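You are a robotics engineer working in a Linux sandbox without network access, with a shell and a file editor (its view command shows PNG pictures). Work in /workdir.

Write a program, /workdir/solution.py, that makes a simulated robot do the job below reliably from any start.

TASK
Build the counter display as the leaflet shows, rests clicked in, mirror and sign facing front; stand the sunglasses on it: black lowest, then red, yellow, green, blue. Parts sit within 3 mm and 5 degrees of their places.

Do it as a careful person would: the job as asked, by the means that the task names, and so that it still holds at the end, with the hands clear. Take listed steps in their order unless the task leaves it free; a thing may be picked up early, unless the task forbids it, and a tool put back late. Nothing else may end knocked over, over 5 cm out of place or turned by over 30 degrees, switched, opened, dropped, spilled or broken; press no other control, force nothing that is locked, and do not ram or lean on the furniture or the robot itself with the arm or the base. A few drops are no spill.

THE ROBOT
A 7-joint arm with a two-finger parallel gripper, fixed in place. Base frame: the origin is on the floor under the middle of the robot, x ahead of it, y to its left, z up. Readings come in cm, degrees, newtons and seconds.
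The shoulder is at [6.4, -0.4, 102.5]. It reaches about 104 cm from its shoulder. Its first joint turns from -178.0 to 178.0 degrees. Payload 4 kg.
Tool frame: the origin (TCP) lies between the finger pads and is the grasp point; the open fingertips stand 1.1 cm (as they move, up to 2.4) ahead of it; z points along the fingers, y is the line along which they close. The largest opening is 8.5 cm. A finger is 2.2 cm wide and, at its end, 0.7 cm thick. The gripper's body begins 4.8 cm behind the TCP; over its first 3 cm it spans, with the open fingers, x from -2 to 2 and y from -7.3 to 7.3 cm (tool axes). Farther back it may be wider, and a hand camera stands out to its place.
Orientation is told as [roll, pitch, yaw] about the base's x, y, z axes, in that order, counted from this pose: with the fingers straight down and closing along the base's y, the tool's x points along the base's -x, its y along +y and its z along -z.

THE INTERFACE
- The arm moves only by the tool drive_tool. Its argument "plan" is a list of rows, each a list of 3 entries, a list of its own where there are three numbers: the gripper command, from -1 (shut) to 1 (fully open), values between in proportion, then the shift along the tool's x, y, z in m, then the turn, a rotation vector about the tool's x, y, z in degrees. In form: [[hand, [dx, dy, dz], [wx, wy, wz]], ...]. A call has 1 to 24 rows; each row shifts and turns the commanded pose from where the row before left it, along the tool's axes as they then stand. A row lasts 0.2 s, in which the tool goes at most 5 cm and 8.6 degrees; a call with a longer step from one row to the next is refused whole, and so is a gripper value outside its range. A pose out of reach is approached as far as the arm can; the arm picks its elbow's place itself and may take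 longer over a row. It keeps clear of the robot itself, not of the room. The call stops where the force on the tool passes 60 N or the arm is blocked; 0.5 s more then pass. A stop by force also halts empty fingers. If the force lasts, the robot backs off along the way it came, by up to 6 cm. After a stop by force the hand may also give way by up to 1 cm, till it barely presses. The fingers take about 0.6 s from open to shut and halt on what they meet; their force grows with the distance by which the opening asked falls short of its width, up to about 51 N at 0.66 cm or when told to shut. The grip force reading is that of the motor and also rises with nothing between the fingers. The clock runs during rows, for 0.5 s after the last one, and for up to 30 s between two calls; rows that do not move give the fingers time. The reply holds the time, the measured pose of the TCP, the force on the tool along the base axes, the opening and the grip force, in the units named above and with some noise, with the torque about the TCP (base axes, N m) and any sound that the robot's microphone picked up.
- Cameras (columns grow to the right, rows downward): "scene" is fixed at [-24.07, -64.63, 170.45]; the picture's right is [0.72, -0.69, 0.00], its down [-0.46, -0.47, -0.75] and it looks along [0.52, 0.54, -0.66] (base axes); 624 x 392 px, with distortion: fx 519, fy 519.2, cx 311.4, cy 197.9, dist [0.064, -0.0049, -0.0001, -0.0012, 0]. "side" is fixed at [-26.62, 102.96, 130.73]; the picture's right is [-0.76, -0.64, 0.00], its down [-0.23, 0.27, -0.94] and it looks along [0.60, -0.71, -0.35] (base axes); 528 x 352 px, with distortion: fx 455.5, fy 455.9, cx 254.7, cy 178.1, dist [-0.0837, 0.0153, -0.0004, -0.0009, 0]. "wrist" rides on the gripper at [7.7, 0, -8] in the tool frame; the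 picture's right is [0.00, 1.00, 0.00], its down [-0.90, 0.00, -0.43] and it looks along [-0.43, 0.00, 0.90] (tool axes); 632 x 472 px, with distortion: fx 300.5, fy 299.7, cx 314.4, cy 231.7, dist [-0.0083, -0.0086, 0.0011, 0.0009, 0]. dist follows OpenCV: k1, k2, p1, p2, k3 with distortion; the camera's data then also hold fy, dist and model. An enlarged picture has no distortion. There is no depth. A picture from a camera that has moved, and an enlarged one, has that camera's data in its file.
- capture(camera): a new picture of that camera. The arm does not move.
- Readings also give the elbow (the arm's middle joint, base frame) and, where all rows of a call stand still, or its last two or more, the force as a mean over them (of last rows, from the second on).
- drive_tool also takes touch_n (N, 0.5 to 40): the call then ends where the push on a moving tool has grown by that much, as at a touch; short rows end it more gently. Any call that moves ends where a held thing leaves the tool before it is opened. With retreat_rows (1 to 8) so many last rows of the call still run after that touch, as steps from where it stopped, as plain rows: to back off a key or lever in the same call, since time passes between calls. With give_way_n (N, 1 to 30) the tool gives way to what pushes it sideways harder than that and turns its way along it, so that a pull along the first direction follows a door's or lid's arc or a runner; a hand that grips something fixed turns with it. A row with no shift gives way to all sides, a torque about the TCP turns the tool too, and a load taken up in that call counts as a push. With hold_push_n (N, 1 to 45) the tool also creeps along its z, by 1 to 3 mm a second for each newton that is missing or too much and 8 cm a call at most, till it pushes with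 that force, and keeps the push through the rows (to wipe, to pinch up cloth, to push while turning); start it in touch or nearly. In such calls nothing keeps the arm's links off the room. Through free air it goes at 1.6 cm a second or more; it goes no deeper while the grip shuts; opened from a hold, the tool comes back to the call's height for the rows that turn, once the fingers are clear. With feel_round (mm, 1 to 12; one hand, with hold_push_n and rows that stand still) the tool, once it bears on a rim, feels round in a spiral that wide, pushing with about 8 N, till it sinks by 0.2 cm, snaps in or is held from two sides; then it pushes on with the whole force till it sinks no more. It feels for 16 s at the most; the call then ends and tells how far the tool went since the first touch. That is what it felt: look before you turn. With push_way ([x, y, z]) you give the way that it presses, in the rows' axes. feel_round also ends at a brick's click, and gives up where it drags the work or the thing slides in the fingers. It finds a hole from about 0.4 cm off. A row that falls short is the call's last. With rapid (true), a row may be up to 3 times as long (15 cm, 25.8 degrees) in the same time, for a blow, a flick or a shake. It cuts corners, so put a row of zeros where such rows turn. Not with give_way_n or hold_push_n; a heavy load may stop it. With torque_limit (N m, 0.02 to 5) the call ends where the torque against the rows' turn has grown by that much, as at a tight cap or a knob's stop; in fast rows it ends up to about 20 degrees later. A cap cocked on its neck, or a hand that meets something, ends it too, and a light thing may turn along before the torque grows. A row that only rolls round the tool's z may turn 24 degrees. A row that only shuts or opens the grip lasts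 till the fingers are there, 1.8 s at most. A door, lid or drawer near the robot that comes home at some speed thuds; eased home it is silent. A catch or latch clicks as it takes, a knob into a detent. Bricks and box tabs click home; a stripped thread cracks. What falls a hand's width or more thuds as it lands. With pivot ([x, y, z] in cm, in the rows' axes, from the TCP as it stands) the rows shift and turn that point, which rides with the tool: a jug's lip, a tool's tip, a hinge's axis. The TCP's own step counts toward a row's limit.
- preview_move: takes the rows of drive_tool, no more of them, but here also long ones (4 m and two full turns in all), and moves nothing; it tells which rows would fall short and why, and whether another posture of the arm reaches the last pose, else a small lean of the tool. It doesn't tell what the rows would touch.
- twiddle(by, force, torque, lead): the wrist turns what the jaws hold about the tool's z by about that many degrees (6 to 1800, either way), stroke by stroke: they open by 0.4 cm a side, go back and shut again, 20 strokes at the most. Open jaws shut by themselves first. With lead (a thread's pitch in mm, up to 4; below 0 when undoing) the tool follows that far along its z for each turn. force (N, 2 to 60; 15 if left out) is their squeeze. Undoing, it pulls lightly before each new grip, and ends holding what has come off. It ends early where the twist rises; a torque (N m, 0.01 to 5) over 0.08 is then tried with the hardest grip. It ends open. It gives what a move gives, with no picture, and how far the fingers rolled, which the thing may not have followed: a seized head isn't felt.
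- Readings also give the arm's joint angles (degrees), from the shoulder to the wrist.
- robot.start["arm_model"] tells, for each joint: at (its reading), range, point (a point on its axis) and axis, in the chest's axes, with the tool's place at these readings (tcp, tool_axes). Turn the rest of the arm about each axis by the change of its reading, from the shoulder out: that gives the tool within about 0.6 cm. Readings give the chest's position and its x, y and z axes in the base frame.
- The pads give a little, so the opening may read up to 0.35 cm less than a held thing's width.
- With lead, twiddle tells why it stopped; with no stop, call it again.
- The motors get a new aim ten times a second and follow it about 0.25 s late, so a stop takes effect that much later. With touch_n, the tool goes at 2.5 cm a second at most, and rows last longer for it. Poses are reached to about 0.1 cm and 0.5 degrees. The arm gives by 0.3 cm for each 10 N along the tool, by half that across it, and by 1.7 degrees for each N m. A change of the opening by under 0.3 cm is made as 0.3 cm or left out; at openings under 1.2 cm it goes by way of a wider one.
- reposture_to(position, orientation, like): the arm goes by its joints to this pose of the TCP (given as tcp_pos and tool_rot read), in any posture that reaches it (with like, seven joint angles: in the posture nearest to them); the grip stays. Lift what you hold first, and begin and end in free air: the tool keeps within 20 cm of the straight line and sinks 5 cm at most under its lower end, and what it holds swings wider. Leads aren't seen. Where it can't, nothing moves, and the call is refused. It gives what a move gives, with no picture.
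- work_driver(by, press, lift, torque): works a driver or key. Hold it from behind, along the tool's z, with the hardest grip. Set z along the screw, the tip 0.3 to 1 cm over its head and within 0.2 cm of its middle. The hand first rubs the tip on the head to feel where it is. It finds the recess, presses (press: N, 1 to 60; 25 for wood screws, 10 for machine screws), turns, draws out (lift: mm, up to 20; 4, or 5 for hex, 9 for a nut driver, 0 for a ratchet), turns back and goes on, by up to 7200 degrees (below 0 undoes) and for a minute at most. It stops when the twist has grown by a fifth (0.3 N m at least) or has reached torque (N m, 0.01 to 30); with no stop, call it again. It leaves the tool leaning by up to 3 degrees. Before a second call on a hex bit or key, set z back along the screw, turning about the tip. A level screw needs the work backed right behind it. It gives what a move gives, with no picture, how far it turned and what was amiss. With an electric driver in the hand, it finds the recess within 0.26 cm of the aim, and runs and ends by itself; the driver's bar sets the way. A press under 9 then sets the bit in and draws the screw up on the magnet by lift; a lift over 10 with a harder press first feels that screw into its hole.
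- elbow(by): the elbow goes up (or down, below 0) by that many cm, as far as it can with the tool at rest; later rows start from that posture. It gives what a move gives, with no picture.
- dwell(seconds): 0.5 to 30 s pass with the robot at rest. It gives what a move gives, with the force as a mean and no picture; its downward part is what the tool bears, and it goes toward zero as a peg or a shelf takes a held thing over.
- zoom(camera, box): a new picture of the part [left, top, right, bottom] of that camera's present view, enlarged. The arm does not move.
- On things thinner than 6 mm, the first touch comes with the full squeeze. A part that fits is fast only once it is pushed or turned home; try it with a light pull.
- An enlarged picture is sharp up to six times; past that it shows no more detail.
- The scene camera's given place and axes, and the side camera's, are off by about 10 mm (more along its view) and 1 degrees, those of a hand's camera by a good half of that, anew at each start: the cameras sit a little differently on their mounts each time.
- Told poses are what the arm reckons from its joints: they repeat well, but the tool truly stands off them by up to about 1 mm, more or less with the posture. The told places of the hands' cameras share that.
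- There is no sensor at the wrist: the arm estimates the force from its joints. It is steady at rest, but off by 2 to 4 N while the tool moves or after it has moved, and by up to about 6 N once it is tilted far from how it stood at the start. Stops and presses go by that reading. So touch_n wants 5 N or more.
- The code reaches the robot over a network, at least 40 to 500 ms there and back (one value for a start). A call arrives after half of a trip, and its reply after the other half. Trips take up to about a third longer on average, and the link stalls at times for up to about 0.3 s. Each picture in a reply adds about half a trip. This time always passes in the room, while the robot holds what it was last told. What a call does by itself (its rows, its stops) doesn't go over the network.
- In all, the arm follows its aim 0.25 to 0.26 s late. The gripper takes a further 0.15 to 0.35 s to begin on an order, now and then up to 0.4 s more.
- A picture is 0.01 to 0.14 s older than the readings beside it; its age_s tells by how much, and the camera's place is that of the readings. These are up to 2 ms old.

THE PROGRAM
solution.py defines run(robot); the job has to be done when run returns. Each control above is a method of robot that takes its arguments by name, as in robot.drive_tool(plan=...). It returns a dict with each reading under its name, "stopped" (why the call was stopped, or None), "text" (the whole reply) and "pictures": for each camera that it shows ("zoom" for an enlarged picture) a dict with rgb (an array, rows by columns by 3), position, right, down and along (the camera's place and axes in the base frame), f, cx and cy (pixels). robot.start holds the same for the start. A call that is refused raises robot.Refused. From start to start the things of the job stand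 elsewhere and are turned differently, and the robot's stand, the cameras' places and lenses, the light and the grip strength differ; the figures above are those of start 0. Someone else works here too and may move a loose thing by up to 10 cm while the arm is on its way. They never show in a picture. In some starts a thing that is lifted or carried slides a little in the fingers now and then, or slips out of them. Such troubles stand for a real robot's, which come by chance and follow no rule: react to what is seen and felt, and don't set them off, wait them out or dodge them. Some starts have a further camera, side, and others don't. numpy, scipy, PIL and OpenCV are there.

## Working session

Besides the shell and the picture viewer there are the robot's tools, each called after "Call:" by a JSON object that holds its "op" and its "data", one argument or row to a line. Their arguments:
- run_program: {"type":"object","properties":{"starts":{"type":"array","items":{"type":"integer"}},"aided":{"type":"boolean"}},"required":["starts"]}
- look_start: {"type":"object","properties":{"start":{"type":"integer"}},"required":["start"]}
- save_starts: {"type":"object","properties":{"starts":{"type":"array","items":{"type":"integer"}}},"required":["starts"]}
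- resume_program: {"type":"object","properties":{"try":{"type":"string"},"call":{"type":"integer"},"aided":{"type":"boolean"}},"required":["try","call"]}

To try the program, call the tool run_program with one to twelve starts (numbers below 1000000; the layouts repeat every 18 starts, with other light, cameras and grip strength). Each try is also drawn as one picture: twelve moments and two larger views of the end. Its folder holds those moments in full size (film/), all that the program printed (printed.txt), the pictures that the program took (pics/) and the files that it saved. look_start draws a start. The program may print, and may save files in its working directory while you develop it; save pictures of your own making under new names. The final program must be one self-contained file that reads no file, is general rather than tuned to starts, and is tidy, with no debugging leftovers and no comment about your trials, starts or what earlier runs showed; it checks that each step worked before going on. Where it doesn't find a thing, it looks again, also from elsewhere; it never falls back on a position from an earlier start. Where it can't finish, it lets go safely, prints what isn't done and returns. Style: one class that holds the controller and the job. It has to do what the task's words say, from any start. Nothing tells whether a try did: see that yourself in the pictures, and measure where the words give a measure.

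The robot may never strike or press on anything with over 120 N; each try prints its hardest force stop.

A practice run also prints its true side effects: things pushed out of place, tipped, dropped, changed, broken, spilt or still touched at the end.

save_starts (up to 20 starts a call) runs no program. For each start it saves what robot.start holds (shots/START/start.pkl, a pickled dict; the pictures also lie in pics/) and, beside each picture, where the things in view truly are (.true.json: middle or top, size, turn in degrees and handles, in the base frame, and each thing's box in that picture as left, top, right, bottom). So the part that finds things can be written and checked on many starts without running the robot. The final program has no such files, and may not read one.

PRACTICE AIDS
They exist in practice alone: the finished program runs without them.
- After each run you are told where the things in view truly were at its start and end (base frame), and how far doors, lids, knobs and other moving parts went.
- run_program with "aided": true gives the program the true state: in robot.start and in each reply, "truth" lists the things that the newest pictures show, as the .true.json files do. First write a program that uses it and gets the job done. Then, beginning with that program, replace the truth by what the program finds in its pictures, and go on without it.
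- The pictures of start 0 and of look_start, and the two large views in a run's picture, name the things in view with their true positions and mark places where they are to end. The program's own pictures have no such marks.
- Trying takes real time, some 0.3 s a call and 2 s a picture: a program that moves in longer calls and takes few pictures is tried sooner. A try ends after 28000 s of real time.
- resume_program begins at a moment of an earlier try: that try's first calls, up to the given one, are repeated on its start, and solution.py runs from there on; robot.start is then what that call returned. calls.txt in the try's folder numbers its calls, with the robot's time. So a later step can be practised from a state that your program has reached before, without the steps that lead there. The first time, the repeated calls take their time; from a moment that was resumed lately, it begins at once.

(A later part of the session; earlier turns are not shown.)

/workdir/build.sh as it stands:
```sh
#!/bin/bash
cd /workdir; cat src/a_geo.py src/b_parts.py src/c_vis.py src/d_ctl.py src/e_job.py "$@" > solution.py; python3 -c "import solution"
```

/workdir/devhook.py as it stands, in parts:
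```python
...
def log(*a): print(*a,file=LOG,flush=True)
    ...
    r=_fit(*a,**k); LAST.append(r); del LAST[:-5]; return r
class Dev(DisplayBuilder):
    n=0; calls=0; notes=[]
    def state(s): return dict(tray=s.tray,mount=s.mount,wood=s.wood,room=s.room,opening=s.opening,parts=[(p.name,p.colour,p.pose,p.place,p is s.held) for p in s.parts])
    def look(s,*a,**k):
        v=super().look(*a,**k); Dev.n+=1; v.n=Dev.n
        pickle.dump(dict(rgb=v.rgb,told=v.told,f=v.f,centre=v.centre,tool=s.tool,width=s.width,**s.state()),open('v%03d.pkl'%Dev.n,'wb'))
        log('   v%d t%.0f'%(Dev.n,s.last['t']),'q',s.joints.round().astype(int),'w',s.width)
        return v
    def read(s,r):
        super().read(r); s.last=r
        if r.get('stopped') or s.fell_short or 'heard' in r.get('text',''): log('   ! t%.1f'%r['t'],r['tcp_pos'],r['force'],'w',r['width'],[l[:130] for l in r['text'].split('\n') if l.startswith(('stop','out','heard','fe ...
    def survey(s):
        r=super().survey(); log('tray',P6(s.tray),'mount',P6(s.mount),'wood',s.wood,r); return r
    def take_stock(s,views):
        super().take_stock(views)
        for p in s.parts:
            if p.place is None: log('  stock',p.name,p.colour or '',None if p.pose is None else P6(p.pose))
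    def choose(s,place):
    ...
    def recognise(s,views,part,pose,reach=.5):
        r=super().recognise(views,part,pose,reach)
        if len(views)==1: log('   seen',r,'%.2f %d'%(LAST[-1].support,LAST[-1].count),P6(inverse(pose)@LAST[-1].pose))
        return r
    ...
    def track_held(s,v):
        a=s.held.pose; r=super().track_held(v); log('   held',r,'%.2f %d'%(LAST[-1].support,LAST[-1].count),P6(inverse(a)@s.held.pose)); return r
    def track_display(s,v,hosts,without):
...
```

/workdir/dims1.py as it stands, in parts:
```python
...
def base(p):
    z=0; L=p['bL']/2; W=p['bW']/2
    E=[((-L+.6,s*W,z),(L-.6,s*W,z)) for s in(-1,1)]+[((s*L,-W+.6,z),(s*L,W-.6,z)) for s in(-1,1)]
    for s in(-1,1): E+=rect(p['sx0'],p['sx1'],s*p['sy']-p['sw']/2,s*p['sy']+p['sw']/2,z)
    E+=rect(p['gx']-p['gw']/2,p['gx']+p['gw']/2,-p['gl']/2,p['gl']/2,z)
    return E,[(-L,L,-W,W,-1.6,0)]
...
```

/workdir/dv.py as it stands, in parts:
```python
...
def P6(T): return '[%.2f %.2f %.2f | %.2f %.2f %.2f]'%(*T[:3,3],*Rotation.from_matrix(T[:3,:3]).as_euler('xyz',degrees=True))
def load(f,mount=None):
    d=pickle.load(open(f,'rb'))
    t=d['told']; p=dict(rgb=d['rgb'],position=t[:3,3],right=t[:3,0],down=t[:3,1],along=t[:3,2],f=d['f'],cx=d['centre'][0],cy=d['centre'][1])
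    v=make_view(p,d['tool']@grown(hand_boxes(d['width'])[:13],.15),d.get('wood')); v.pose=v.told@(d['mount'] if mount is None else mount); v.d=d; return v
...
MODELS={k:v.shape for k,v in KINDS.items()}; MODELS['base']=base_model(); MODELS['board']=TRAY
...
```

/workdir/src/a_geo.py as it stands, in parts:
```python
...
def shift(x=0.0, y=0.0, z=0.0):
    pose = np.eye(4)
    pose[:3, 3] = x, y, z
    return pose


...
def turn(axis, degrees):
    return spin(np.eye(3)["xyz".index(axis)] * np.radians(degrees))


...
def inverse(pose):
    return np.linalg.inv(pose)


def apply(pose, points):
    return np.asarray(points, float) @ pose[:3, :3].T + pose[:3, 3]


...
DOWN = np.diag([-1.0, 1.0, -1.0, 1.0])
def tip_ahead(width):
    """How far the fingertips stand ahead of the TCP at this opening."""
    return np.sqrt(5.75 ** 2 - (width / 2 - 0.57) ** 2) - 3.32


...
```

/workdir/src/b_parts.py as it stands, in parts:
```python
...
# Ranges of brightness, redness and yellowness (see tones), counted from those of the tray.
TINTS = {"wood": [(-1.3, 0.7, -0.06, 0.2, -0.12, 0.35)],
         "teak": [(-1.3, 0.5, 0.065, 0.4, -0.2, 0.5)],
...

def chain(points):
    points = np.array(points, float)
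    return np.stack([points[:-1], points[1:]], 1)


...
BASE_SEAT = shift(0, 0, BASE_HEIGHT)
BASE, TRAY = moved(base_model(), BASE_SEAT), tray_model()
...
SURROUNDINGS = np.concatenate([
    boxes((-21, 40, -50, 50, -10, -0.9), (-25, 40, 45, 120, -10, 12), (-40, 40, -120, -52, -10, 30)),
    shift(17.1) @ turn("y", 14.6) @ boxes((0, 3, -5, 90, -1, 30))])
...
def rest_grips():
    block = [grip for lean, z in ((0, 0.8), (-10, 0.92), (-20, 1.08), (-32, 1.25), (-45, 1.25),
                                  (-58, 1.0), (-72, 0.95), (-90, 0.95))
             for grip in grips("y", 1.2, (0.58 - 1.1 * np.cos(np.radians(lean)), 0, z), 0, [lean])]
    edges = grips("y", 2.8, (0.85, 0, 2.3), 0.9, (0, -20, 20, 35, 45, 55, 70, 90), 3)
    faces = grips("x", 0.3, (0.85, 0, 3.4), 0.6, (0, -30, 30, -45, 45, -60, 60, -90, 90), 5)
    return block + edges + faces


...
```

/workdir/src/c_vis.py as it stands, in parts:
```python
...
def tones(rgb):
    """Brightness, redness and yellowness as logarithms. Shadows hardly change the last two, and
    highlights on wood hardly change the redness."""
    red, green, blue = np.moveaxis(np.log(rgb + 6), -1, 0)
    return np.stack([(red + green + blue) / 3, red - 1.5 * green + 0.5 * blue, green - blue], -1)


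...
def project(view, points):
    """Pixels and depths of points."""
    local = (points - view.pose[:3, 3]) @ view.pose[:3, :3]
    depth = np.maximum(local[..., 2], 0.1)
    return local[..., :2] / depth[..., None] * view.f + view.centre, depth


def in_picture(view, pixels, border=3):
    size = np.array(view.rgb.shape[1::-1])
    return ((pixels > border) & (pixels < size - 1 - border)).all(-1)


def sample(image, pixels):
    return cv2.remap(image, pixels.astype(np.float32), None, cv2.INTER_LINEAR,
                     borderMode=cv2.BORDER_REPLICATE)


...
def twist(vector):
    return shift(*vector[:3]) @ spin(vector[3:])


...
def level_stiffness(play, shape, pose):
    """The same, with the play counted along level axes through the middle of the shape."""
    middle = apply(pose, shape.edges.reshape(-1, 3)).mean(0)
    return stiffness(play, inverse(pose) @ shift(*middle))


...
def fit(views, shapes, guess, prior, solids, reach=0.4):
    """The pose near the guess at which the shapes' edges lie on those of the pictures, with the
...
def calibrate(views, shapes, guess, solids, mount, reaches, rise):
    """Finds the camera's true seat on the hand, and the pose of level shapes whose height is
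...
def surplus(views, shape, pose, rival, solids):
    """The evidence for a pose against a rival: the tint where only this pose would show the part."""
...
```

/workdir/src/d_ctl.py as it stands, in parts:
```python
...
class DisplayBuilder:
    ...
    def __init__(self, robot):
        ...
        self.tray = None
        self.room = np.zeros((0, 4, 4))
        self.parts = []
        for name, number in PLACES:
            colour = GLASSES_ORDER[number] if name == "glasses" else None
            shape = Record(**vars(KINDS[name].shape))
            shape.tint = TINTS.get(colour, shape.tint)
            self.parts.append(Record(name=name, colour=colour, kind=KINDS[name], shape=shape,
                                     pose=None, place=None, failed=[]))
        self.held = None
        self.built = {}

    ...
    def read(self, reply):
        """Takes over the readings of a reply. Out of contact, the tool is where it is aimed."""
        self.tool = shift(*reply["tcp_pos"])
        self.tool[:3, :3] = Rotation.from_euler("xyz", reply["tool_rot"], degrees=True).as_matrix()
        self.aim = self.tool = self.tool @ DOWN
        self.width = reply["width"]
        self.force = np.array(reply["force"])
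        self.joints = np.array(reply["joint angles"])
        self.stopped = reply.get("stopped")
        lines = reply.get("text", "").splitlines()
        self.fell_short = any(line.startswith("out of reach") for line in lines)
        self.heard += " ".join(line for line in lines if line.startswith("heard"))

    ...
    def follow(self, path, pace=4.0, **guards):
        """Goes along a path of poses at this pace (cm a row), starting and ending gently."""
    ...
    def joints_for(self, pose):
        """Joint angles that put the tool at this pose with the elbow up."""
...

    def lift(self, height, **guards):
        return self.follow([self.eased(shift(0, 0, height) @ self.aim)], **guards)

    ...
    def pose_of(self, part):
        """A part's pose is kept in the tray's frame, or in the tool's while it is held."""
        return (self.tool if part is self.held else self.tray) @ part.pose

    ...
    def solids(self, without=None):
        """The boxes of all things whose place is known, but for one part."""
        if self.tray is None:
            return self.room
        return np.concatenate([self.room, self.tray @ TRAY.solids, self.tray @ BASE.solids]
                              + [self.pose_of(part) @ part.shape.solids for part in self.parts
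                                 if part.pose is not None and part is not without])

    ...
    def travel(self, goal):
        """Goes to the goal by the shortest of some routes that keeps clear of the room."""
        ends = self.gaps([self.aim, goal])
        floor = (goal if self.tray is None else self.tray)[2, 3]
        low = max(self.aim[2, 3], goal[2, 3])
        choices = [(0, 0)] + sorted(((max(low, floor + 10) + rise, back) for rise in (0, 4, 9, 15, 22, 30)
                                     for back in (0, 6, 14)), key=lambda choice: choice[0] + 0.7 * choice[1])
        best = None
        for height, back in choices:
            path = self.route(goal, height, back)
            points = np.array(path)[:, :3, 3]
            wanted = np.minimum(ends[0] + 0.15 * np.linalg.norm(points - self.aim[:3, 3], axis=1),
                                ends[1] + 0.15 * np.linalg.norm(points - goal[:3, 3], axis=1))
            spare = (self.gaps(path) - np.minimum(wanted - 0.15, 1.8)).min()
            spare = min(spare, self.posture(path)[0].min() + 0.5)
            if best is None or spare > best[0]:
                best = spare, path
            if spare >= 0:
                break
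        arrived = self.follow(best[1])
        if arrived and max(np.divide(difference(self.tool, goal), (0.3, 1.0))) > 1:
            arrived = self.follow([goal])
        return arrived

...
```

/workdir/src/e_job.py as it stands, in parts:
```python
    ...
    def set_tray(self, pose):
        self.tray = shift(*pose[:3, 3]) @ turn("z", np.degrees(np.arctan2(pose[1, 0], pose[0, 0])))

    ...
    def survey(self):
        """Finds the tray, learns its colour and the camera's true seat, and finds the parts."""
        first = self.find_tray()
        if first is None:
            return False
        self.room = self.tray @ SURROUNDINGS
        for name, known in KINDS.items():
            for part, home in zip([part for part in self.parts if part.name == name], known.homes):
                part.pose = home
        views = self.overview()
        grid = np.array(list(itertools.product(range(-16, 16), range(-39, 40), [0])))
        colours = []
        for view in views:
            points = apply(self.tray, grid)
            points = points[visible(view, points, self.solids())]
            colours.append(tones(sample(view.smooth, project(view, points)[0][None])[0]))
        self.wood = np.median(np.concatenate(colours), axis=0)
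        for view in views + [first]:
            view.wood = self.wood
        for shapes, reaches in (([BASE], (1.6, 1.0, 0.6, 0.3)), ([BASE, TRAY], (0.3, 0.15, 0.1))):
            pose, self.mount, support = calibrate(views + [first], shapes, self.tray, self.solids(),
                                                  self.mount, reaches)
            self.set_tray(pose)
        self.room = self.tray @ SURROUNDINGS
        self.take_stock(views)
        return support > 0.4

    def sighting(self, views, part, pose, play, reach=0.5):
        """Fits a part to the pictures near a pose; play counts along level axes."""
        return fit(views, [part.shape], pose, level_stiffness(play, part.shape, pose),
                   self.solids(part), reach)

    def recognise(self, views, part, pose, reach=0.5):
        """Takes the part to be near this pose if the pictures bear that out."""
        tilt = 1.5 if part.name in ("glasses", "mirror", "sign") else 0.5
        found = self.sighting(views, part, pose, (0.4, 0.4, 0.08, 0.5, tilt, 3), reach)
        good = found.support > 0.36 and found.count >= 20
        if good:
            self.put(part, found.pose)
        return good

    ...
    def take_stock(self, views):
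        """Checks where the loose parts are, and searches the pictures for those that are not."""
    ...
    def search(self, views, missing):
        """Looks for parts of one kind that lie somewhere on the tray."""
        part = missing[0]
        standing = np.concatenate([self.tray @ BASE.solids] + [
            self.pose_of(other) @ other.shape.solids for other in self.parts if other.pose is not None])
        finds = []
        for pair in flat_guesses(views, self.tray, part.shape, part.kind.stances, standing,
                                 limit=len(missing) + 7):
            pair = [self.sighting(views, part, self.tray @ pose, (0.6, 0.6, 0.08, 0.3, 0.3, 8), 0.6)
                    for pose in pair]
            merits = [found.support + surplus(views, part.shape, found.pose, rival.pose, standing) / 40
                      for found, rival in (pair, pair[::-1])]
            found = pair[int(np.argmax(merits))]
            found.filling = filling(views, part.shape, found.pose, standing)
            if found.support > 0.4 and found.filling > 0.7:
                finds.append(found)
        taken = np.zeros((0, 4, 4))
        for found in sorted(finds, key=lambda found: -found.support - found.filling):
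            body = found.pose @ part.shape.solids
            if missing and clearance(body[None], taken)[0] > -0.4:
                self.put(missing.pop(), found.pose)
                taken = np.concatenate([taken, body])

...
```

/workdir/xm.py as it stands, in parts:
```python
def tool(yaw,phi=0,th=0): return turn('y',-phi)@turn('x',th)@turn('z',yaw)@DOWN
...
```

```bash
cd /workdir && sed -n 46,99p runs/015_start0/log.txt | cut -c1-200; echo ...; sed -n 201,281p runs/015_start0/log.txt | grep -v stock | cut -c1-220
```

```text
   picked True w 0.61 F [ 0.2  1.  -2.8]
   v13 t75 q [-39  71 -96  89  71  96 128] w 0.61
   held True 0.73 166 [-0.02 0.09 0.06 | -0.1 0.1 -0.1]
   disp True 0.86 200 [-0.01 0.01 -0.02 | 0.0 0.0 0.1]
   v14 t77 q [-39  72 -95  91  72  94 127] w 0.61
   held True 0.72 169 [0.04 0.00 0.01 | -0.1 -0.2 0.1]
   disp True 0.86 223 [-0.02 0.00 -0.02 | 0.0 0.0 -0.0]
   ! t81.8 [54.8, -0.76, 86.51] [0.6, 0.7, 2.0] w 0.61 ["stopped in row 7: the force on the tool changed by as much as was asked; the commanded pose now lies on the row's line, as far alo"]
   lowered left 0.14 F [ 0.5 -0.3  2.6] lat [-0.03  0.04]
   v15 t87 q [-39  69 -96  87  69  97 129] w 1.8
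   disp True 0.85 208 [0.04 -0.02 -0.04 | 0.0 0.0 0.0]
   seated True 0.78 188 [0.01 0.03 0.14 | -0.1 -0.4 -0.0] 0.72 190 [-0.00 0.03 0.50 | -0.0 -0.9 -0.0]
MOVE t87.4 ('shelf', 0) from [-9.20 28.02 0.08 | -0.1 -0.0 -179.3] grip 3 [0.   0.   0.22] dir [ 0.  0. -1.] cam [-0. -1.  0.] tilts 0 0 cost 0.0  0.1s
   v16 t92 q [ 12  58 -66  91  56  69   1] w 4.61
   seen True 0.62 239 [-0.01 -0.14 -0.02 | 0.1 0.1 -0.9]
   picked False w 4.09 F [ 0.1 -0.3 -0.6]
MOVE t103.7 ('shelf', 0) from [-9.19 28.16 0.06 | -0.0 0.1 179.8] grip 3 [0.   0.   0.22] dir [ 0.  0. -1.] cam [0. 1. 0.] tilts 0 0 cost 0.0  0.1s
   v17 t111 q [  31   42  -24   92   20   51 -152] w 4.61
   seen False 0.20 239 [0.04 0.09 -0.00 | 0.0 0.0 -1.9]
   picked False w 4.61 F [0.2 0.2 1.4]
MOVE t110.6 ('shelf', 0) from [-15.42 28.04 0.03 | 0.0 -0.1 180.0] grip 3 [0.   0.   0.22] dir [ 0.  0. -1.] cam [-0. -1.  0.] tilts 0 0 cost 0.0  0.1s
   v18 t118 q [ 14  55 -67 100  56  66  -9] w 4.61
   seen True 0.56 239 [-0.22 -0.15 0.00 | 0.1 0.0 -0.2]
   ! t124.9 [34.95, 35.73, 78.26] [1.4, -0.1, 1.5] w 0.29 ['stopped in row 1: the held thing left the tool; the commanded pose is now the measured one']
   picked False w 4.09 F [ 0.7  0.4 -1.3]
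MOVE t129.2 ('shelf', 0) from [-15.20 28.18 0.03 | 0.1 -0.0 179.8] grip 3 [0.   0.   0.22] dir [ 0.  0. -1.] cam [0. 1. 0.] tilts 0 0 cost 0.0  0.1s
   v19 t136 q [  36   37  -23  100   19   46 -158] w 4.61
   seen True 0.37 243 [0.44 0.24 0.01 | -0.0 0.0 -0.4]
   picked False w 4.09 F [0.7 1.3 0.5]
MOVE t145.6 ('shelf', 0) from [8.63 28.02 -0.07 | -0.0 -0.1 -0.1] grip 3 [0.   0.   0.22] dir [ 0.  0. -1.] cam [-0. -1.  0.] tilts 0 0 cost 0.0  0.1s
   v20 t148 q [  27   57  -16   56   15   68 -132] w 4.61
   seen True 0.68 243 [0.07 -0.11 0.08 | 0.3 -0.0 -0.1]
   picked True w 2.99 F [ 1.1  0.1 -1.7]
   v21 t158 q [  -1   25  -17  120   12   36 -114] w 2.99
   held True 0.78 226 [0.02 -0.01 0.05 | -0.2 -0.0 0.1]
   disp True 0.64 315 [0.24 -0.14 0.01 | 0.0 0.0 -0.1] [-0.02 0.00 0.00 | -0.1 -0.0 -0.0] [-0.08 -0.00 -0.00 | 0.1 -0.0 -0.0]
   v22 t160 q [   0   27  -16  121   12   33 -114] w 2.99
   held True 0.80 224 [0.00 0.03 0.03 | -0.1 0.0 0.0]
   disp True 0.62 351 [-0.00 0.03 0.03 | 0.0 0.0 0.1] [-0.03 0.00 -0.00 | -0.0 -0.0 -0.0] [-0.02 -0.00 0.00 | 0.1 0.0 -0.0]
   ! t165.0 [40.59, 7.35, 81.15] [-0.2, -0.1, 2.6] w 2.99 ["stopped in row 7: the force on the tool changed by as much as was asked; the commanded pose now lies on the row's line, as far alo"]
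   lowered left -0.01 F [-0.6 -0.2  1.7] lat [-0.01 -0.04]
   v23 t171 q [  -3   23  -18  119   10   39 -113] w 4.23
   disp True 0.74 424 [0.00 -0.00 -0.00 | 0.0 0.0 0.0] [-0.01 -0.00 -0.00 | 0.1 -0.0 0.0] [-0.02 -0.00 0.00 | -0.0 0.0 0.0]
   seated True 0.86 224 [0.01 -0.04 0.02 | -0.1 0.2 0.0] 0.78 232 [-0.02 -0.00 0.42 | 1.8 2.3 0.1]
MOVE t170.7 ('shelf', 1) from [2.62 28.03 -0.07 | -0.0 -0.0 -0.0] grip 3 [0.   0.   0.22] dir [ 0.  0. -1.] cam [-0. -1.  0.] tilts 0 0 cost 0.0  0.0s
   v24 t174 q [  29   50  -17   71   14   61 -136] w 4.64
   seen True 0.73 239 [-0.12 -0.01 0.04 | 0.2 0.0 -0.1]
   picked True w 2.99 F [ 0.3  0.2 -1.2]
   v25 t187 q [  -2   26  -17  109   10   46 -111] w 2.99
   held True 0.80 224 [0.05 -0.03 0.09 | -0.0 -0.2 -0.3]
   disp True 0.70 617 [0.01 -0.02 -0.02 | 0.0 0.0 -0.1] [0.00 0.01 -0.00 | -0.0 0.0 0.0] [0.02 0.00 0.00 | -0.1 0.0 0.0]
   v26 t188 q [  -2   28  -16  111   11   42 -110] w 2.99
   held True 0.79 226 [-0.05 0.02 -0.03 | -0.1 0.1 -0.0]
   disp True 0.66 661 [0.00 0.01 0.00 | 0.0 0.0 -0.0] [-0.03 -0.00 -0.00 | 0.0 -0.0 0.0] [-0.01 -0.00 0.00 | -0.0 -0.0 0.0]
...
   disp True 0.61 741 [0.02 -0.01 0.01 | 0.0 0.0 -0.0] [0.00 -0.01 0.00 | 0.0 0.0 0.0] [-0.00 0.00 0.00 | 0.0 0.0 0.0]
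   v55 t391 q [   0   41  -26   72   26   76 -119] w 2.96
   held True 0.81 199 [0.03 0.01 -0.00 | 0.2 -0.1 -0.0]
   disp True 0.58 792 [-0.00 0.00 -0.00 | 0.0 0.0 0.0] [0.01 -0.01 -0.00 | 0.0 -0.0 0.0] [0.00 0.00 0.00 | -0.0 0.0 -0.0]
   lowered left -0.05 F [0.1 0.8 3.5] lat [0.01 0.  ]
   v56 t403 q [   1   40  -26   67   26   81 -118] w 4.12
   disp True 0.64 963 [-0.02 -0.03 -0.00 | 0.0 0.0 0.0] [0.00 -0.00 0.00 | -0.0 0.0 0.0] [-0.00 0.00 0.00 | -0.0 0.0 -0.0]
   seated True 0.87 217 [0.02 -0.01 0.01 | 0.1 -0.1 0.0] 0.86 217 [0.01 -0.00 0.09 | -0.3 0.3 0.0]
MOVE t402.8 ('rest', 0) from [-14.94 -38.00 0.90 | -0.1 0.1 0.1] grip 1.2 [-0.52  0.    0.8 ] dir [ 0.  0. -1.] cam [ 1. -0.  0.] tilts 0 0 cost 0.5  0.1s
   v57 t408 q [-79  39 -49 107  38  52  12] w 2.81
   seen True 0.68 200 [0.19 0.01 -0.02 | 0.0 -0.0 0.2]
   picked False w 2.81 F [ 0.4  0.8 -0.7]
MOVE t417.2 ('rest', 0) from [-8.94 -37.99 0.89 | -0.1 -0.1 0.2] grip 1.2 [-0.52  0.    0.8 ] dir [ 0.  0. -1.] cam [ 1. -0.  0.] tilts 0 0 cost 0.5  0.1s
   v58 t419 q [-71  44 -48  98  38  56   8] w 2.75
   seen True 0.64 200 [0.13 0.02 -0.02 | 0.0 -0.0 0.1]
   picked False w 2.81 F [ 0.6  0.9 -0.6]
MOVE t427.3 ('rest', 0) from [-2.95 -37.98 0.87 | -0.0 -0.2 -0.3] grip 1.2 [-0.52  0.    0.8 ] dir [ 0.  0. -1.] cam [ 1. -0.  0.] tilts 0 0 cost 0.5  0.1s
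   v59 t429 q [-63  48 -46  89  37  60   7] w 2.81
   seen True 0.66 199 [0.20 -0.00 -0.01 | 0.0 0.3 0.3]
   picked False w 2.81 F [ 1.2  0.9 -1.4]
MOVE t439.8 ('rest', 0) from [3.07 -37.99 0.79 | 0.0 -0.1 -0.1] grip 1.2 [-0.52  0.    0.8 ] dir [ 0.  0. -1.] cam [ 1. -0.  0.] tilts 0 0 cost 0.5  0.1s
   v60 t441 q [-56  52 -45  77  38  66   7] w 2.75
   seen True 0.57 199 [-0.15 -0.01 0.01 | -0.0 -0.1 -0.4]
   picked False w 2.81 F [ 1.7  0.5 -0.6]
MOVE t452.3 ('rest', 0) from [9.10 -37.97 0.86 | -0.0 -0.1 -0.6] grip 1.2 [-0.52  0.    0.8 ] dir [ 0.  0. -1.] cam [ 1. -0.  0.] tilts 0 0 cost 0.5  0.1s
   v61 t454 q [-48  58 -44  64  38  72   7] w 2.81
   seen True 0.67 200 [0.11 0.03 -0.02 | 0.0 -0.1 0.6]
   picked False w 2.81 F [-0.7 -0.2 -1.5]
MOVE t462.8 ('rest', 0) from [-14.75 -37.99 0.88 | -0.0 0.0 0.2] grip 1.2 [-0.52  0.    0.8 ] dir [ 0.  0. -1.] cam [-1.  0.  0.] tilts 0 0 cost 1.4  0.1s
   v62 t470 q [ -48   30   -1  108    1   43 -134] w 2.81
   seen False 0.05 258 [0.04 -0.49 0.00 | 0.0 0.0 -0.3]
   picked False w 2.81 F [ 1.2 -1.   1.6]
MOVE t469.9 ('rest', 0) from [-8.81 -37.97 0.87 | -0.1 -0.2 0.3] grip 1.2 [-0.52  0.    0.8 ] dir [ 0.  0. -1.] cam [-1.  0.  0.] tilts 0 0 cost 1.4  0.1s
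   v63 t472 q [ -41   34    0   99    0   47 -139] w 2.81
   seen False 0.05 256 [0.07 -0.36 0.00 | 0.0 0.0 -0.3]
   picked False w 2.81 F [ 0.1 -0.4  1.4]
MOVE t471.7 ('rest', 0) from [-2.75 -37.98 0.86 | 0.0 0.1 -0.0] grip 1.2 [-0.52  0.    0.8 ] dir [ 0.  0. -1.] cam [-1.  0.  0.] tilts 0 0 cost 1.4  0.0s
   v64 t473 q [ -37   39    0   89    0   52 -144] w 2.81
   seen False 0.17 216 [0.02 -0.53 0.00 | 0.0 0.0 -0.5]
   picked False w 2.81 F [-0.8  1.2  1.4]
MOVE t473.4 ('rest', 0) from [2.92 -38.00 0.80 | -0.0 -0.1 -0.4] grip 1.2 [-0.52  0.    0.8 ] dir [ 0.  0. -1.] cam [-1.  0.  0.] tilts 0 0 cost 1.4  0.0s
   v65 t475 q [ -34   44   -1   78    0   58 -148] w 2.81
   seen True 0.55 198 [0.14 0.20 -0.01 | 0.0 0.0 -1.2]
   picked True w 1.48 F [ 1.9  0.7 -2. ]
   v66 t492 q [  43   25   42  122  -25   41 -165] w 1.48
   held True 0.61 75 [0.14 0.02 0.01 | 0.0 -0.6 -0.0]
   disp True 0.68 866 [-0.08 0.25 0.01 | 0.0 0.0 0.1] [0.01 -0.01 -0.01 | 0.0 -0.0 0.0]
   v67 t493 q [  44   28   43  123  -30   40 -161] w 1.48
   held True 0.65 90 [0.04 0.00 -0.02 | -0.1 -0.5 -0.0]
   disp True 0.73 777 [-0.01 0.03 -0.00 | 0.0 0.0 0.0] [0.00 0.00 -0.01 | -0.0 -0.0 0.0]
   ! t496.1 [39.79, 7.73, 83.24] [0.3, -0.3, 1.7] w 1.48 ['stops so far: 1, the hardest at 60 N', "stopped in row 5: the force on the tool changed by as much as was asked; the commanded pose now lies on the row's line, a
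   lowered left 0.47 F [-1.  -1.   0.8] lat [0.03 0.08]
   press False F [-6.1 -0.4 40.5] dz -0.24
   ! t516.7 [39.82, 7.63, 84.11] [2.2, 1.1, 1.9] w 0.0 ['stops so far: 1, the hardest at 60 N', "stopped in row 9: the force on the tool changed by as much as was asked; the commanded pose now lies on the row's line, as 
   press False F [-10.8  -2.5  53.6] dz -0.12
   v68 t526 q [ 15  19   3 119  -1  42 -11] w 0.0
   disp True 0.49 768 [0.39 0.00 0.04 | 0.0 0.0 -0.1] [-0.03 0.00 -0.00 | 0.0 -0.0 0.1]
   seated False 0.30 155 [-0.06 -0.09 0.06 | 0.1 -1.2 -0.0] 0.34 156 [0.10 -0.07 0.58 | 0.2 -3.3 0.2]
MOVE t525.5 ('rest', 0) from [-9.80 -0.09 4.67 | 0.2 -3.4 0.2] grip 1.2 [-0.52  0.    0.8 ] dir [ 0.  0. -1.] cam [-1.  0.  0.] tilts 0 0 cost 2.2  0.0s
   v69 t533 q [-21  22 -44 120  24  42 143] w 2.81
   seen True 0.40 249 [0.34 -0.07 -0.02 | -0.1 -0.0 -1.4]
   picked True w 1.19 F [-0.3  0.9 -2.3]
   v70 t542 q [-16  28 -39 119  26  41 141] w 1.19
   held True 0.38 28 [-0.12 -0.00 -0.06 | -0.0 0.3 0.0]
   disp True 0.74 593 [-0.31 -0.09 -0.03 | 0.0 0.0 0.0] [0.01 -0.00 -0.00 | 0.0 -0.0 -0.0]
   v71 t544 q [-15  29 -37 122  29  38 138] w 1.19
   held True 0.36 35 [-0.02 -0.00 -0.02 | -0.0 -0.0 0.0]
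   disp True 0.75 808 [0.02 -0.03 0.01 | 0.0 0.0 -0.0] [0.01 0.00 -0.00 | -0.0 -0.0 -0.0]
   ! t546.2 [40.03, 7.46, 83.57] [1.5, 0.7, -0.9] w 1.19 ['stops so far: 1, the hardest at 60 N', "stopped in row 4: the force on the tool changed by as much as was asked; the commanded pose now lies on the row's line, a
   lowered left 0.78 F [ 0.8  0.4 -2.8] lat [ 0.03 -0.1 ]
   v72 t548 q [-15  29 -37 121  28  38 139] w 1.19
   held True 0.38 35 [0.04 -0.00 -0.00 | -0.0 -0.1 0.0]
   disp True 0.71 805 [-0.10 0.01 -0.02 | 0.0 0.0 0.0] [-0.01 0.00 -0.00 | -0.0 -0.0 0.0]
   ! t552.9 [39.96, 7.59, 83.62] [0.5, -0.7, 1.3] w 1.19 ['stops so far: 1, the hardest at 60 N', "stopped in row 3: the force on the tool changed by as much as was asked; the commanded pose now lies on the row's line, a
   lowered left 0.50 F [-5.5 -7.1 10. ] lat [0.23 0.33]
   press False F [-10.3 -10.2  40.2] dz -0.21
   ! t589.0 [39.82, 7.55, 84.15] [0.6, 1.1, 1.5] w 0.0 ['stops so far: 1, the hardest at 60 N', "stopped in row 8: the force on the tool changed by as much as was asked; the commanded pose now lies on the row's line, as 
   press False F [-13.1  -1.6  53.1] dz -0.14
   v73 t598 q [ 16  19   4 119  -2  42 -11] w 0.0
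   disp True 0.39 896 [0.14 0.08 0.02 | 0.0 0.0 -0.5] [-0.09 0.00 0.01 | 0.0 -0.0 0.1]
   seated False 0.38 150 [-0.20 -0.28 0.10 | 0.7 -1.8 -0.2] 0.40 155 [-0.03 -0.32 0.53 | 0.8 -1.1 -0.0]
```

```bash
cd /workdir && python3 - <<'E'
import re
def sub(f,a,b,n=1):
    s=open(f).read(); assert s.count(a)>=1,(f,a); open(f,'w').write(s.replace(a,b,n))
s=open('src/b_parts.py').read()
i=s.index('TINTS = {'); j=s.index('def chain')
s=s[:i]+'''TINTS = {"wood": [(-1.3, 0.7, -0.06, 0.12, -0.13, 0.35)],
         "teak": [(-1.3, 0.5, 0.04, 0.3, -0.2, 0.5)],
         "white": [(-0.8, 1.5, -0.1, 0.1, -0.55, -0.12)],
         "teal": [(-1.5, 1.5, -2, -0.06, -0.7, -0.12)],
         "black": [(-4, -0.15, -0.14, 0.12, -0.55, -0.15), (-4, -1.15, -0.14, 0.12, -0.55, 0.05)],
         "red": [(-2, 1, 0.3, 4, -0.7, 0.3)], "yellow": [(-1.5, 1, -1.5, -0.1, 0.45, 4)],
         "green": [(-2, 1, -4, -0.25, -0.35, 0.42)], "blue": [(-2, 1, -0.6, 0.25, -4, -0.52)]}


'''+s[j:]
open('src/b_parts.py','w').write(s)
sub('src/b_parts.py','(0.58 - 1.1 * np.cos','(0.38 - 1.1 * np.cos')
sub('src/b_parts.py','((0, 0.8), (-10, 0.92)','((0, 0.85), (-10, 0.95)')
sub('src/e_job.py','''        for shapes, reaches in (([BASE], (1.6, 1.0, 0.6, 0.3)), ([BASE, TRAY], (0.3, 0.15, 0.1))):
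            pose, self.mount, support = calibrate(views + [first], shapes, self.tray, self.solids(),
                                                  self.mount, reaches)
            self.set_tray(pose)
        self.room = self.tray @ SURROUNDINGS
        self.take_stock(views)
        return support > 0.4
''','''        self.align(views + [first], [BASE], (1.6, 1.0, 0.6, 0.3), 3)
        self.feel_base()
        support = self.align(views + [first], [BASE, TRAY], (0.6, 0.3, 0.15, 0.1), 0.003)
        self.take_stock(views)
        return support > 0.4

    def align(self, views, shapes, reaches, rise):
        pose, self.mount, support = calibrate(views, shapes, self.tray, self.solids(), self.mount,
                                              reaches, rise)
        self.set_tray(pose)
        self.room = self.tray @ SURROUNDINGS
        return support

    def feel_base(self):
        """Takes the tray's height from a light touch of the shut fingertips on the base."""
        self.opening = 0.0
        spot = self.tray @ BASE_SEAT @ shift(-4, 0, tip_ahead(0)) @ turn("z", -90) @ DOWN
        self.travel(shift(0, 0, 2.5) @ spot)
        for _ in range(4):
            height = self.tool[2, 3]
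            self.follow([shift(0, 0, -2.5) @ spot], pace=0.4, touch_n=7)
            if height - self.tool[2, 3] < 0.15:
                break
        self.tray = shift(0, 0, self.tool[2, 3] - spot[2, 3]) @ self.tray
        self.lift(4)
''')
sub('src/d_ctl.py','''        self.joints = np.array(reply["joint angles"])
''','''        self.joints = np.array(reply["joint angles"])
        self.elbow = np.array(reply["elbow"])
''')
sub('src/d_ctl.py','''    def lift(self, height''','''    def raise_elbow(self):
        """The elbow sags to one side as the hand turns; this brings it back up."""
        sag = self.shoulder[2] + self.upper_arm * np.cos(np.radians(self.joints_for(self.tool)[1])) - self.elbow[2]
        if sag > 2.5:
            self.read(self.robot.elbow(by=float(sag)))

    def lift(self, height''')
sub('src/d_ctl.py','''        arrived = self.follow(best[1])
''','''        arrived = self.follow(best[1])
        if arrived and ends[1] > 1:
            self.raise_elbow()
''')
sub('src/e_job.py','''            merits = [found.support + surplus(views, part.shape, found.pose, rival.pose, standing) / 40
                      for found, rival in (pair, pair[::-1])]
            found = pair[int(np.argmax(merits))]
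''','''            found = max(pair, key=lambda found: found.support)
''')
sub('src/e_job.py','''        found = self.sighting(views, part, pose, (0.4, 0.4, 0.08, 0.5, tilt, 3), reach)
''','''        guesses = [pose, pose @ turn("z", 180)] if part.name == "shelf" else [pose]
        found = max((self.sighting(views, part, guess, (0.4, 0.4, 0.08, 0.5, tilt, 3), reach)
                     for guess in guesses), key=lambda found: found.support)
''')
sub('src/d_ctl.py','pose=None, place=None, failed=[]','pose=None, place=None, clicked=False, failed=[]')
E
cat > t1.py <<'E'
exec(open('dv.py').read())
mount=twist(np.r_[.09,-.09,.64,np.radians([.19,.3,.17])])
wood=None
r='runs/015_start0/'
V=[load(r+'v%03d.pkl'%n,mount) for n in range(1,8)]
K=shift(50.34,7.51,74.95)
rng=np.random.default_rng(0)
P=apply(K,np.c_[rng.uniform(-17,16,3000),rng.uniform(-40,40,3000),np.zeros(3000)])
wood=np.array([4.96,0,0.4]); T=np.concatenate([tones(sample(v.smooth,project(v,P[in_picture(v,project(v,P)[0])])[0][None])[0]) for v in V]); wood[1]=np.median(T[:,1]); print(wood,np.median(T,0))
m=MODELS['shelf']
for v in V: v.wood=wood
for k in range(5):
    p=K@shift(-15.5+6*k,28,0); S=np.concatenate([K@shift(-15.5+6*j,28,0)@m.solids for j in range(5) if j!=k])
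    F=[fit(V[1:],[m],q,level_stiffness((.6,.6,.08,.3,.3,8),m,q),S,.6) for q in(p,p@turn('z',180))]
    print(k,*['%.2f %s'%(f.support,P6(inverse(K)@f.pose)) for f in F])
for n,x in((16,-9.3),(18,-15.4),(20,8.6),(24,2.6),(28,-3.3),(37,-14.28),(41,-1.98),(42,-7.9),(53,.92)):
    v=load(r+'v%03d.pkl'%n,mount); v.wood=wood; p=K@shift(x,28.1,0)
    F=[fit([v],[m],q,level_stiffness((.4,.4,.08,.5,.5,3),m,q),v.hand,.7) for q in(p,p@turn('z',180))]
    print(n,*['%.2f %s'%(f.support,P6(inverse(K)@f.pose)) for f in F])
E
python3 t1.py
```

```text
[ 4.96 -0.02  0.4 ] [ 4.8  -0.02  0.35]
0 0.58 [-15.45 28.00 0.13 | 0.00 -0.02 -0.01] 0.44 [-15.20 27.99 0.01 | 0.02 -0.00 177.96]
1 0.41 [-9.24 27.99 0.03 | 0.11 -0.03 1.92] 0.46 [-9.12 27.99 -0.10 | -0.00 0.09 -179.95]
2 0.60 [-3.49 27.99 0.11 | -0.00 -0.04 0.00] 0.58 [-3.44 27.99 0.11 | 0.00 -0.04 179.98]
3 0.67 [2.50 27.99 0.11 | 0.00 0.05 -0.00] 0.60 [2.50 27.99 0.06 | 0.00 -0.03 -179.98]
4 0.54 [8.51 27.99 0.11 | -0.03 -0.06 0.00] 0.45 [8.53 27.99 0.04 | 0.01 0.01 -179.93]
16 0.78 [-9.41 27.97 0.02 | -0.12 0.01 -0.02] 0.61 [-9.45 27.97 0.02 | 0.14 0.04 179.90]
18 0.71 [-15.41 27.99 0.01 | -0.10 0.01 -0.02] 0.45 [-15.26 27.99 0.01 | 0.10 -0.01 -179.07]
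20 0.67 [8.55 28.09 0.04 | 0.20 0.00 -0.07] 0.49 [8.51 28.09 0.04 | -0.23 0.06 -180.00]
24 0.71 [2.57 28.08 0.01 | 0.08 0.01 -0.05] 0.59 [2.52 28.07 0.01 | -0.11 0.03 -179.95]
28 0.80 [-3.41 28.00 0.02 | -0.15 -0.00 -0.02] 0.64 [-3.46 28.00 0.03 | 0.15 0.01 179.88]
37 0.74 [-14.17 28.25 0.01 | 0.10 0.02 -1.08] 0.62 [-14.21 28.25 0.01 | -0.09 0.04 178.96]
41 0.76 [-1.90 28.05 0.03 | -0.18 0.00 -0.26] 0.62 [-1.95 28.05 0.03 | 0.18 0.02 179.67]
42 0.76 [-7.80 28.12 0.00 | -0.09 0.02 -0.32] 0.59 [-7.84 28.12 0.01 | 0.08 0.03 179.62]
53 0.69 [0.93 28.24 0.03 | 0.11 0.02 0.22] 0.52 [0.90 28.24 0.03 | -0.12 0.07 -179.76]
```

```bash
cd /workdir && python3 -c "
import json,glob
f=sorted(glob.glob('shots/1/pics/*.true.json'))
print(f)
d=json.load(open(f[0]))
print(type(d)); 
for t in (d if isinstance(d,list) else d.get('things',d)): print(t)
" | cut -c1-260; ls runs/015_start0 | head -5; ls runs/015_start0 | wc -l; du -sh runs; df -h . | tail -1
```

```text
['shots/1/pics/000_scene.true.json', 'shots/1/pics/000_side.true.json', 'shots/1/pics/000_wrist.true.json']
<class 'dict'>
{'name': 'stepped side', 'centre': [55.1, 26.2, 84.3], 'size': [0.6, 26.0, 18.6], 'yaw': -90.0, 'tilt': 0, 'foot_top_z': [75.0, 93.6], 'box': [242, 166, 314, 265]}
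{'name': 'stepped side', 'centre': [55.1, -1.2, 84.3], 'size': [0.6, 26.0, 18.6], 'yaw': -90.0, 'tilt': 0, 'foot_top_z': [75.0, 93.6], 'box': [318, 111, 385, 205]}
{'name': 'display shelf', 'centre': [39.8, 40.5, 75.6], 'size': [19.0, 3.0, 1.5], 'yaw': -90.0, 'tilt': 0, 'foot_top_z': [74.9, 76.4], 'box': [244, 279, 310, 339]}
{'name': 'black display sunglasses', 'centre': [58.1, -12.7, 77.3], 'size': [13.6, 1.1, 4.8], 'yaw': -90.0, 'tilt': 4, 'foot_top_z': [74.9, 79.8], 'box': [352, 133, 385, 163]}
{'name': 'display shelf', 'centre': [45.8, 40.5, 75.6], 'size': [19.0, 3.0, 1.5], 'yaw': -90.0, 'tilt': 0, 'foot_top_z': [74.9, 76.4], 'box': [229, 264, 294, 322]}
{'name': 'red display sunglasses', 'centre': [40.1, -12.7, 77.3], 'size': [13.6, 1.1, 4.8], 'yaw': -90.0, 'tilt': 4, 'foot_top_z': [74.9, 79.8], 'box': [398, 166, 431, 200]}
{'name': 'display shelf', 'centre': [51.8, 40.5, 75.6], 'size': [19.0, 3.0, 1.5], 'yaw': -90.0, 'tilt': 0, 'foot_top_z': [74.9, 76.4], 'box': [213, 250, 278, 305]}
{'name': 'yellow display sunglasses', 'centre': [64.1, -12.7, 77.3], 'size': [13.6, 1.1, 4.8], 'yaw': -90.0, 'tilt': 4, 'foot_top_z': [74.9, 79.8], 'box': [340, 122, 370, 150]}
{'name': 'display shelf', 'centre': [57.8, 40.5, 75.6], 'size': [19.0, 3.0, 1.5], 'yaw': -90.0, 'tilt': 0, 'foot_top_z': [74.9, 76.4], 'box': [199, 235, 263, 289]}
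{'name': 'green display sunglasses', 'centre': [46.1, -12.7, 77.3], 'size': [13.6, 1.1, 4.8], 'yaw': -90.0, 'tilt': 4, 'foot_top_z': [74.9, 79.8], 'box': [382, 154, 415, 187]}
{'name': 'display shelf', 'centre': [65.1, 43.6, 75.6], 'size': [19.0, 3.0, 1.5], 'yaw': 93.0, 'tilt': 0, 'foot_top_z': [74.9, 76.4], 'box': [173, 225, 236, 278]}
{'name': 'blue display sunglasses', 'centre': [52.1, -12.7, 77.3], 'size': [13.6, 1.1, 4.8], 'yaw': -90.0, 'tilt': 4, 'foot_top_z': [74.9, 79.8], 'box': [367, 144, 399, 175]}
{'name': 'display mirror', 'centre': [69.8, -16.0, 80.5], 'size': [19.0, 0.3, 11.0], 'yaw': -90.0, 'tilt': 0, 'foot_top_z': [75.0, 86.0], 'box': [328, 88, 372, 134]}
{'name': 'name sign', 'centre': [69.8, 40.5, 76.7], 'size': [14.0, 0.3, 3.4], 'yaw': -90.0, 'tilt': 0, 'foot_top_z': [75.0, 78.4], 'box': [180, 212, 225, 247]}
{'name': 'nose rest', 'centre': [40.3, -25.5, 77.6], 'size': [2.8, 2.0, 4.9], 'yaw': -90.0, 'tilt': 0, 'foot_top_z': [75.1, 80.0], 'box': [437, 149, 446, 166]}
{'name': 'nose rest', 'centre': [46.3, -25.5, 77.6], 'size': [2.8, 2.0, 4.9], 'yaw': -90.0, 'tilt': 0, 'foot_top_z': [75.1, 80.0], 'box': [420, 139, 431, 154]}
calls.txt
film
film.png
log.txt
pics
108
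401M	runs
/dev/vda        252G  1.9G   80G   3% /
```

```bash
cd /workdir && python3 - <<'E'
s=open('devhook.py').read()
s=s.replace('''class Dev(DisplayBuilder):
''','''class Spy:
    def __init__(s,robot): s.r=robot; s.truth=robot.start.get('truth') or []; s.n=0
    def __getattr__(s,k):
        f=getattr(s.r,k)
        if k in('start','Refused'): return f
        def g(**a):
            s.n+=1; r=f(**a)
            if k=='zoom': s.truth=r.get('truth') or []
            return r
        return g
class Dev(DisplayBuilder):
    def __init__(s,robot): super().__init__(Spy(robot))
    def tr(s,p):
        if p.pose is None: return ''
        e=p.shape.edges.reshape(-1,3); c=apply(s.pose_of(p),(e.min(0)+e.max(0))/2)
        T=[t for t in s.robot.truth if p.name in t['name'] and (p.colour or '') in t['name']]
        if not T: return ''
        t=min(T,key=lambda t:np.linalg.norm(t['centre']-c)); return 'TRUE%s y%.0f t%d'%((t['centre']-c).round(2),t['yaw'],t['tilt'])
''')
s=s.replace("width=s.width,**s.state())","width=s.width,truth=s.robot.truth,**s.state())")
s=s.replace("'   v%d t%.0f'%(Dev.n,s.last['t'])","'   v%d t%.0f c%d'%(Dev.n,s.last['t'],s.robot.n)")
s=s.replace("None if p.pose is None else P6(p.pose))","None if p.pose is None else P6(p.pose))")
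s=s.replace("if len(views)==1: log('   seen',r,'%.2f %d'%(LAST[-1].support,LAST[-1].count),P6(inverse(pose)@LAST[-1].pose))",
 "F=sorted(LAST[-1-(part.name=='shelf'):],key=lambda f:-f.support)\n        if len(views)==1: log('   seen',r,*['%.2f'%f.support for f in F],F[0].count,P6(inverse(pose)@F[0].pose),s.tr(part))")
s=s.replace("P6(inverse(a)@s.held.pose)); return r","P6(inverse(a)@s.held.pose),s.tr(s.held)); return r")
s=s.replace("for f in F])\n        if not r: Dev.notes.append('unseated","for f in F],s.tr(s.built[place]))\n        if not r: Dev.notes.append('unseated")
s=s.replace("[l[:130] for l in","[l[:75] for l in").replace("startswith(('stop',","startswith(('stopp',")
s=s.replace("    def survey(s):","    def feel_base(s):\n        a=s.tray; super().feel_base(); log('felt',P6(a),P6(s.tray),P6(s.mount))\n    def survey(s):")
s=s.replace("if r.get('stopped') or s.fell_short or 'heard' in r.get('text',''): log(","if (r.get('stopped') and 'as was asked' not in r['stopped']) or s.fell_short or 'heard' in r.get('text',''): log(")
open('devhook.py','w').write(s)
E
./build.sh devhook.py; rm -f log.txt; echo ok
```

```text
ok
```

Call:
{"op": "run_program", "data": {
  "starts": [0],
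  "aided": true
}}

```text
start 0: the program ran to its end; ended at 531 s after 333 calls; force stops 0; side effects: none; picture: runs/016_start0/film.png
truly, at the start (base frame, cm): stepped side middle [50.1, 21.2, 84.3], turned -90.0 degrees; stepped side middle [50.1, -6.2, 84.3], turned -90.0 degrees; display shelf middle [34.8, 35.5, 75.6], turned -90.0 degrees; black display sunglasses middle [53.1, -17.7, 77.3], turned -90.0 degrees; display shelf middle [40.8, 35.5, 75.6], turned -90.0 degrees; red display sunglasses middle [35.1, -17.7, 77.3], turned -90.0 degrees; display shelf middle [46.8, 35.5, 75.6], turned -90.0 degrees; yellow display sunglasses middle [59.1, -17.7, 77.3], turned -90.0 degrees; display shelf middle [52.8, 35.5, 75.6], turned -90.0 degrees; green display sunglasses middle [41.1, -17.7, 77.3], turned -90.0 degrees; display shelf middle [58.8, 35.5, 75.6], turned -90.0 degrees; blue display sunglasses middle [47.1, -17.7, 77.3], turned -90.0 degrees; display mirror middle [64.8, -21.0, 80.5], turned -90.0 degrees; name sign middle [64.8, 35.5, 76.7], turned -90.0 degrees; nose rest middle [35.3, -30.5, 77.6], turned -90.0 degrees; nose rest middle [41.3, -30.5, 77.6], turned -90.0 degrees
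truly, at the end (base frame, cm): stepped side middle [51.2, 15.7, 84.7], turned -90.0 degrees; stepped side middle [51.2, -0.7, 84.7], turned -90.0 degrees; display shelf middle [55.1, 7.6, 87.2], turned -90.0 degrees; black display sunglasses middle [53.2, -17.7, 77.3], turned -90.0 degrees; display shelf middle [45.4, 7.6, 81.6], turned -90.0 degrees; red display sunglasses middle [35.2, -17.7, 77.3], turned -90.0 degrees; display shelf middle [50.2, 7.6, 84.4], turned -90.0 degrees; yellow display sunglasses middle [59.2, -17.7, 77.3], turned -90.0 degrees; display shelf middle [59.8, 7.6, 90.0], turned -90.0 degrees; green display sunglasses middle [41.2, -17.7, 77.3], turned -90.0 degrees; display shelf middle [40.7, 7.6, 78.8], turned -90.0 degrees; blue display sunglasses middle [47.2, -17.7, 77.3], turned -90.0 degrees; display mirror middle [64.8, -21.0, 80.5], turned -90.0 degrees; name sign middle [37.1, 7.5, 77.1], turned -90.0 degrees; nose rest middle [40.6, 7.6, 80.8], turned -90.0 degrees; nose rest middle [45.3, 7.6, 83.6], turned -90.0 degrees
Not done: sign 1, mirror 1, glasses 1, glasses 2, glasses 3, glasses 4, glasses 5
notes ['retry rest t305', 'retry rest t376', 'noclick t382', 'unseated sign0 t463', 'nomove sign0', 'nomove sign0', 'nomove sign0'] real 746
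```

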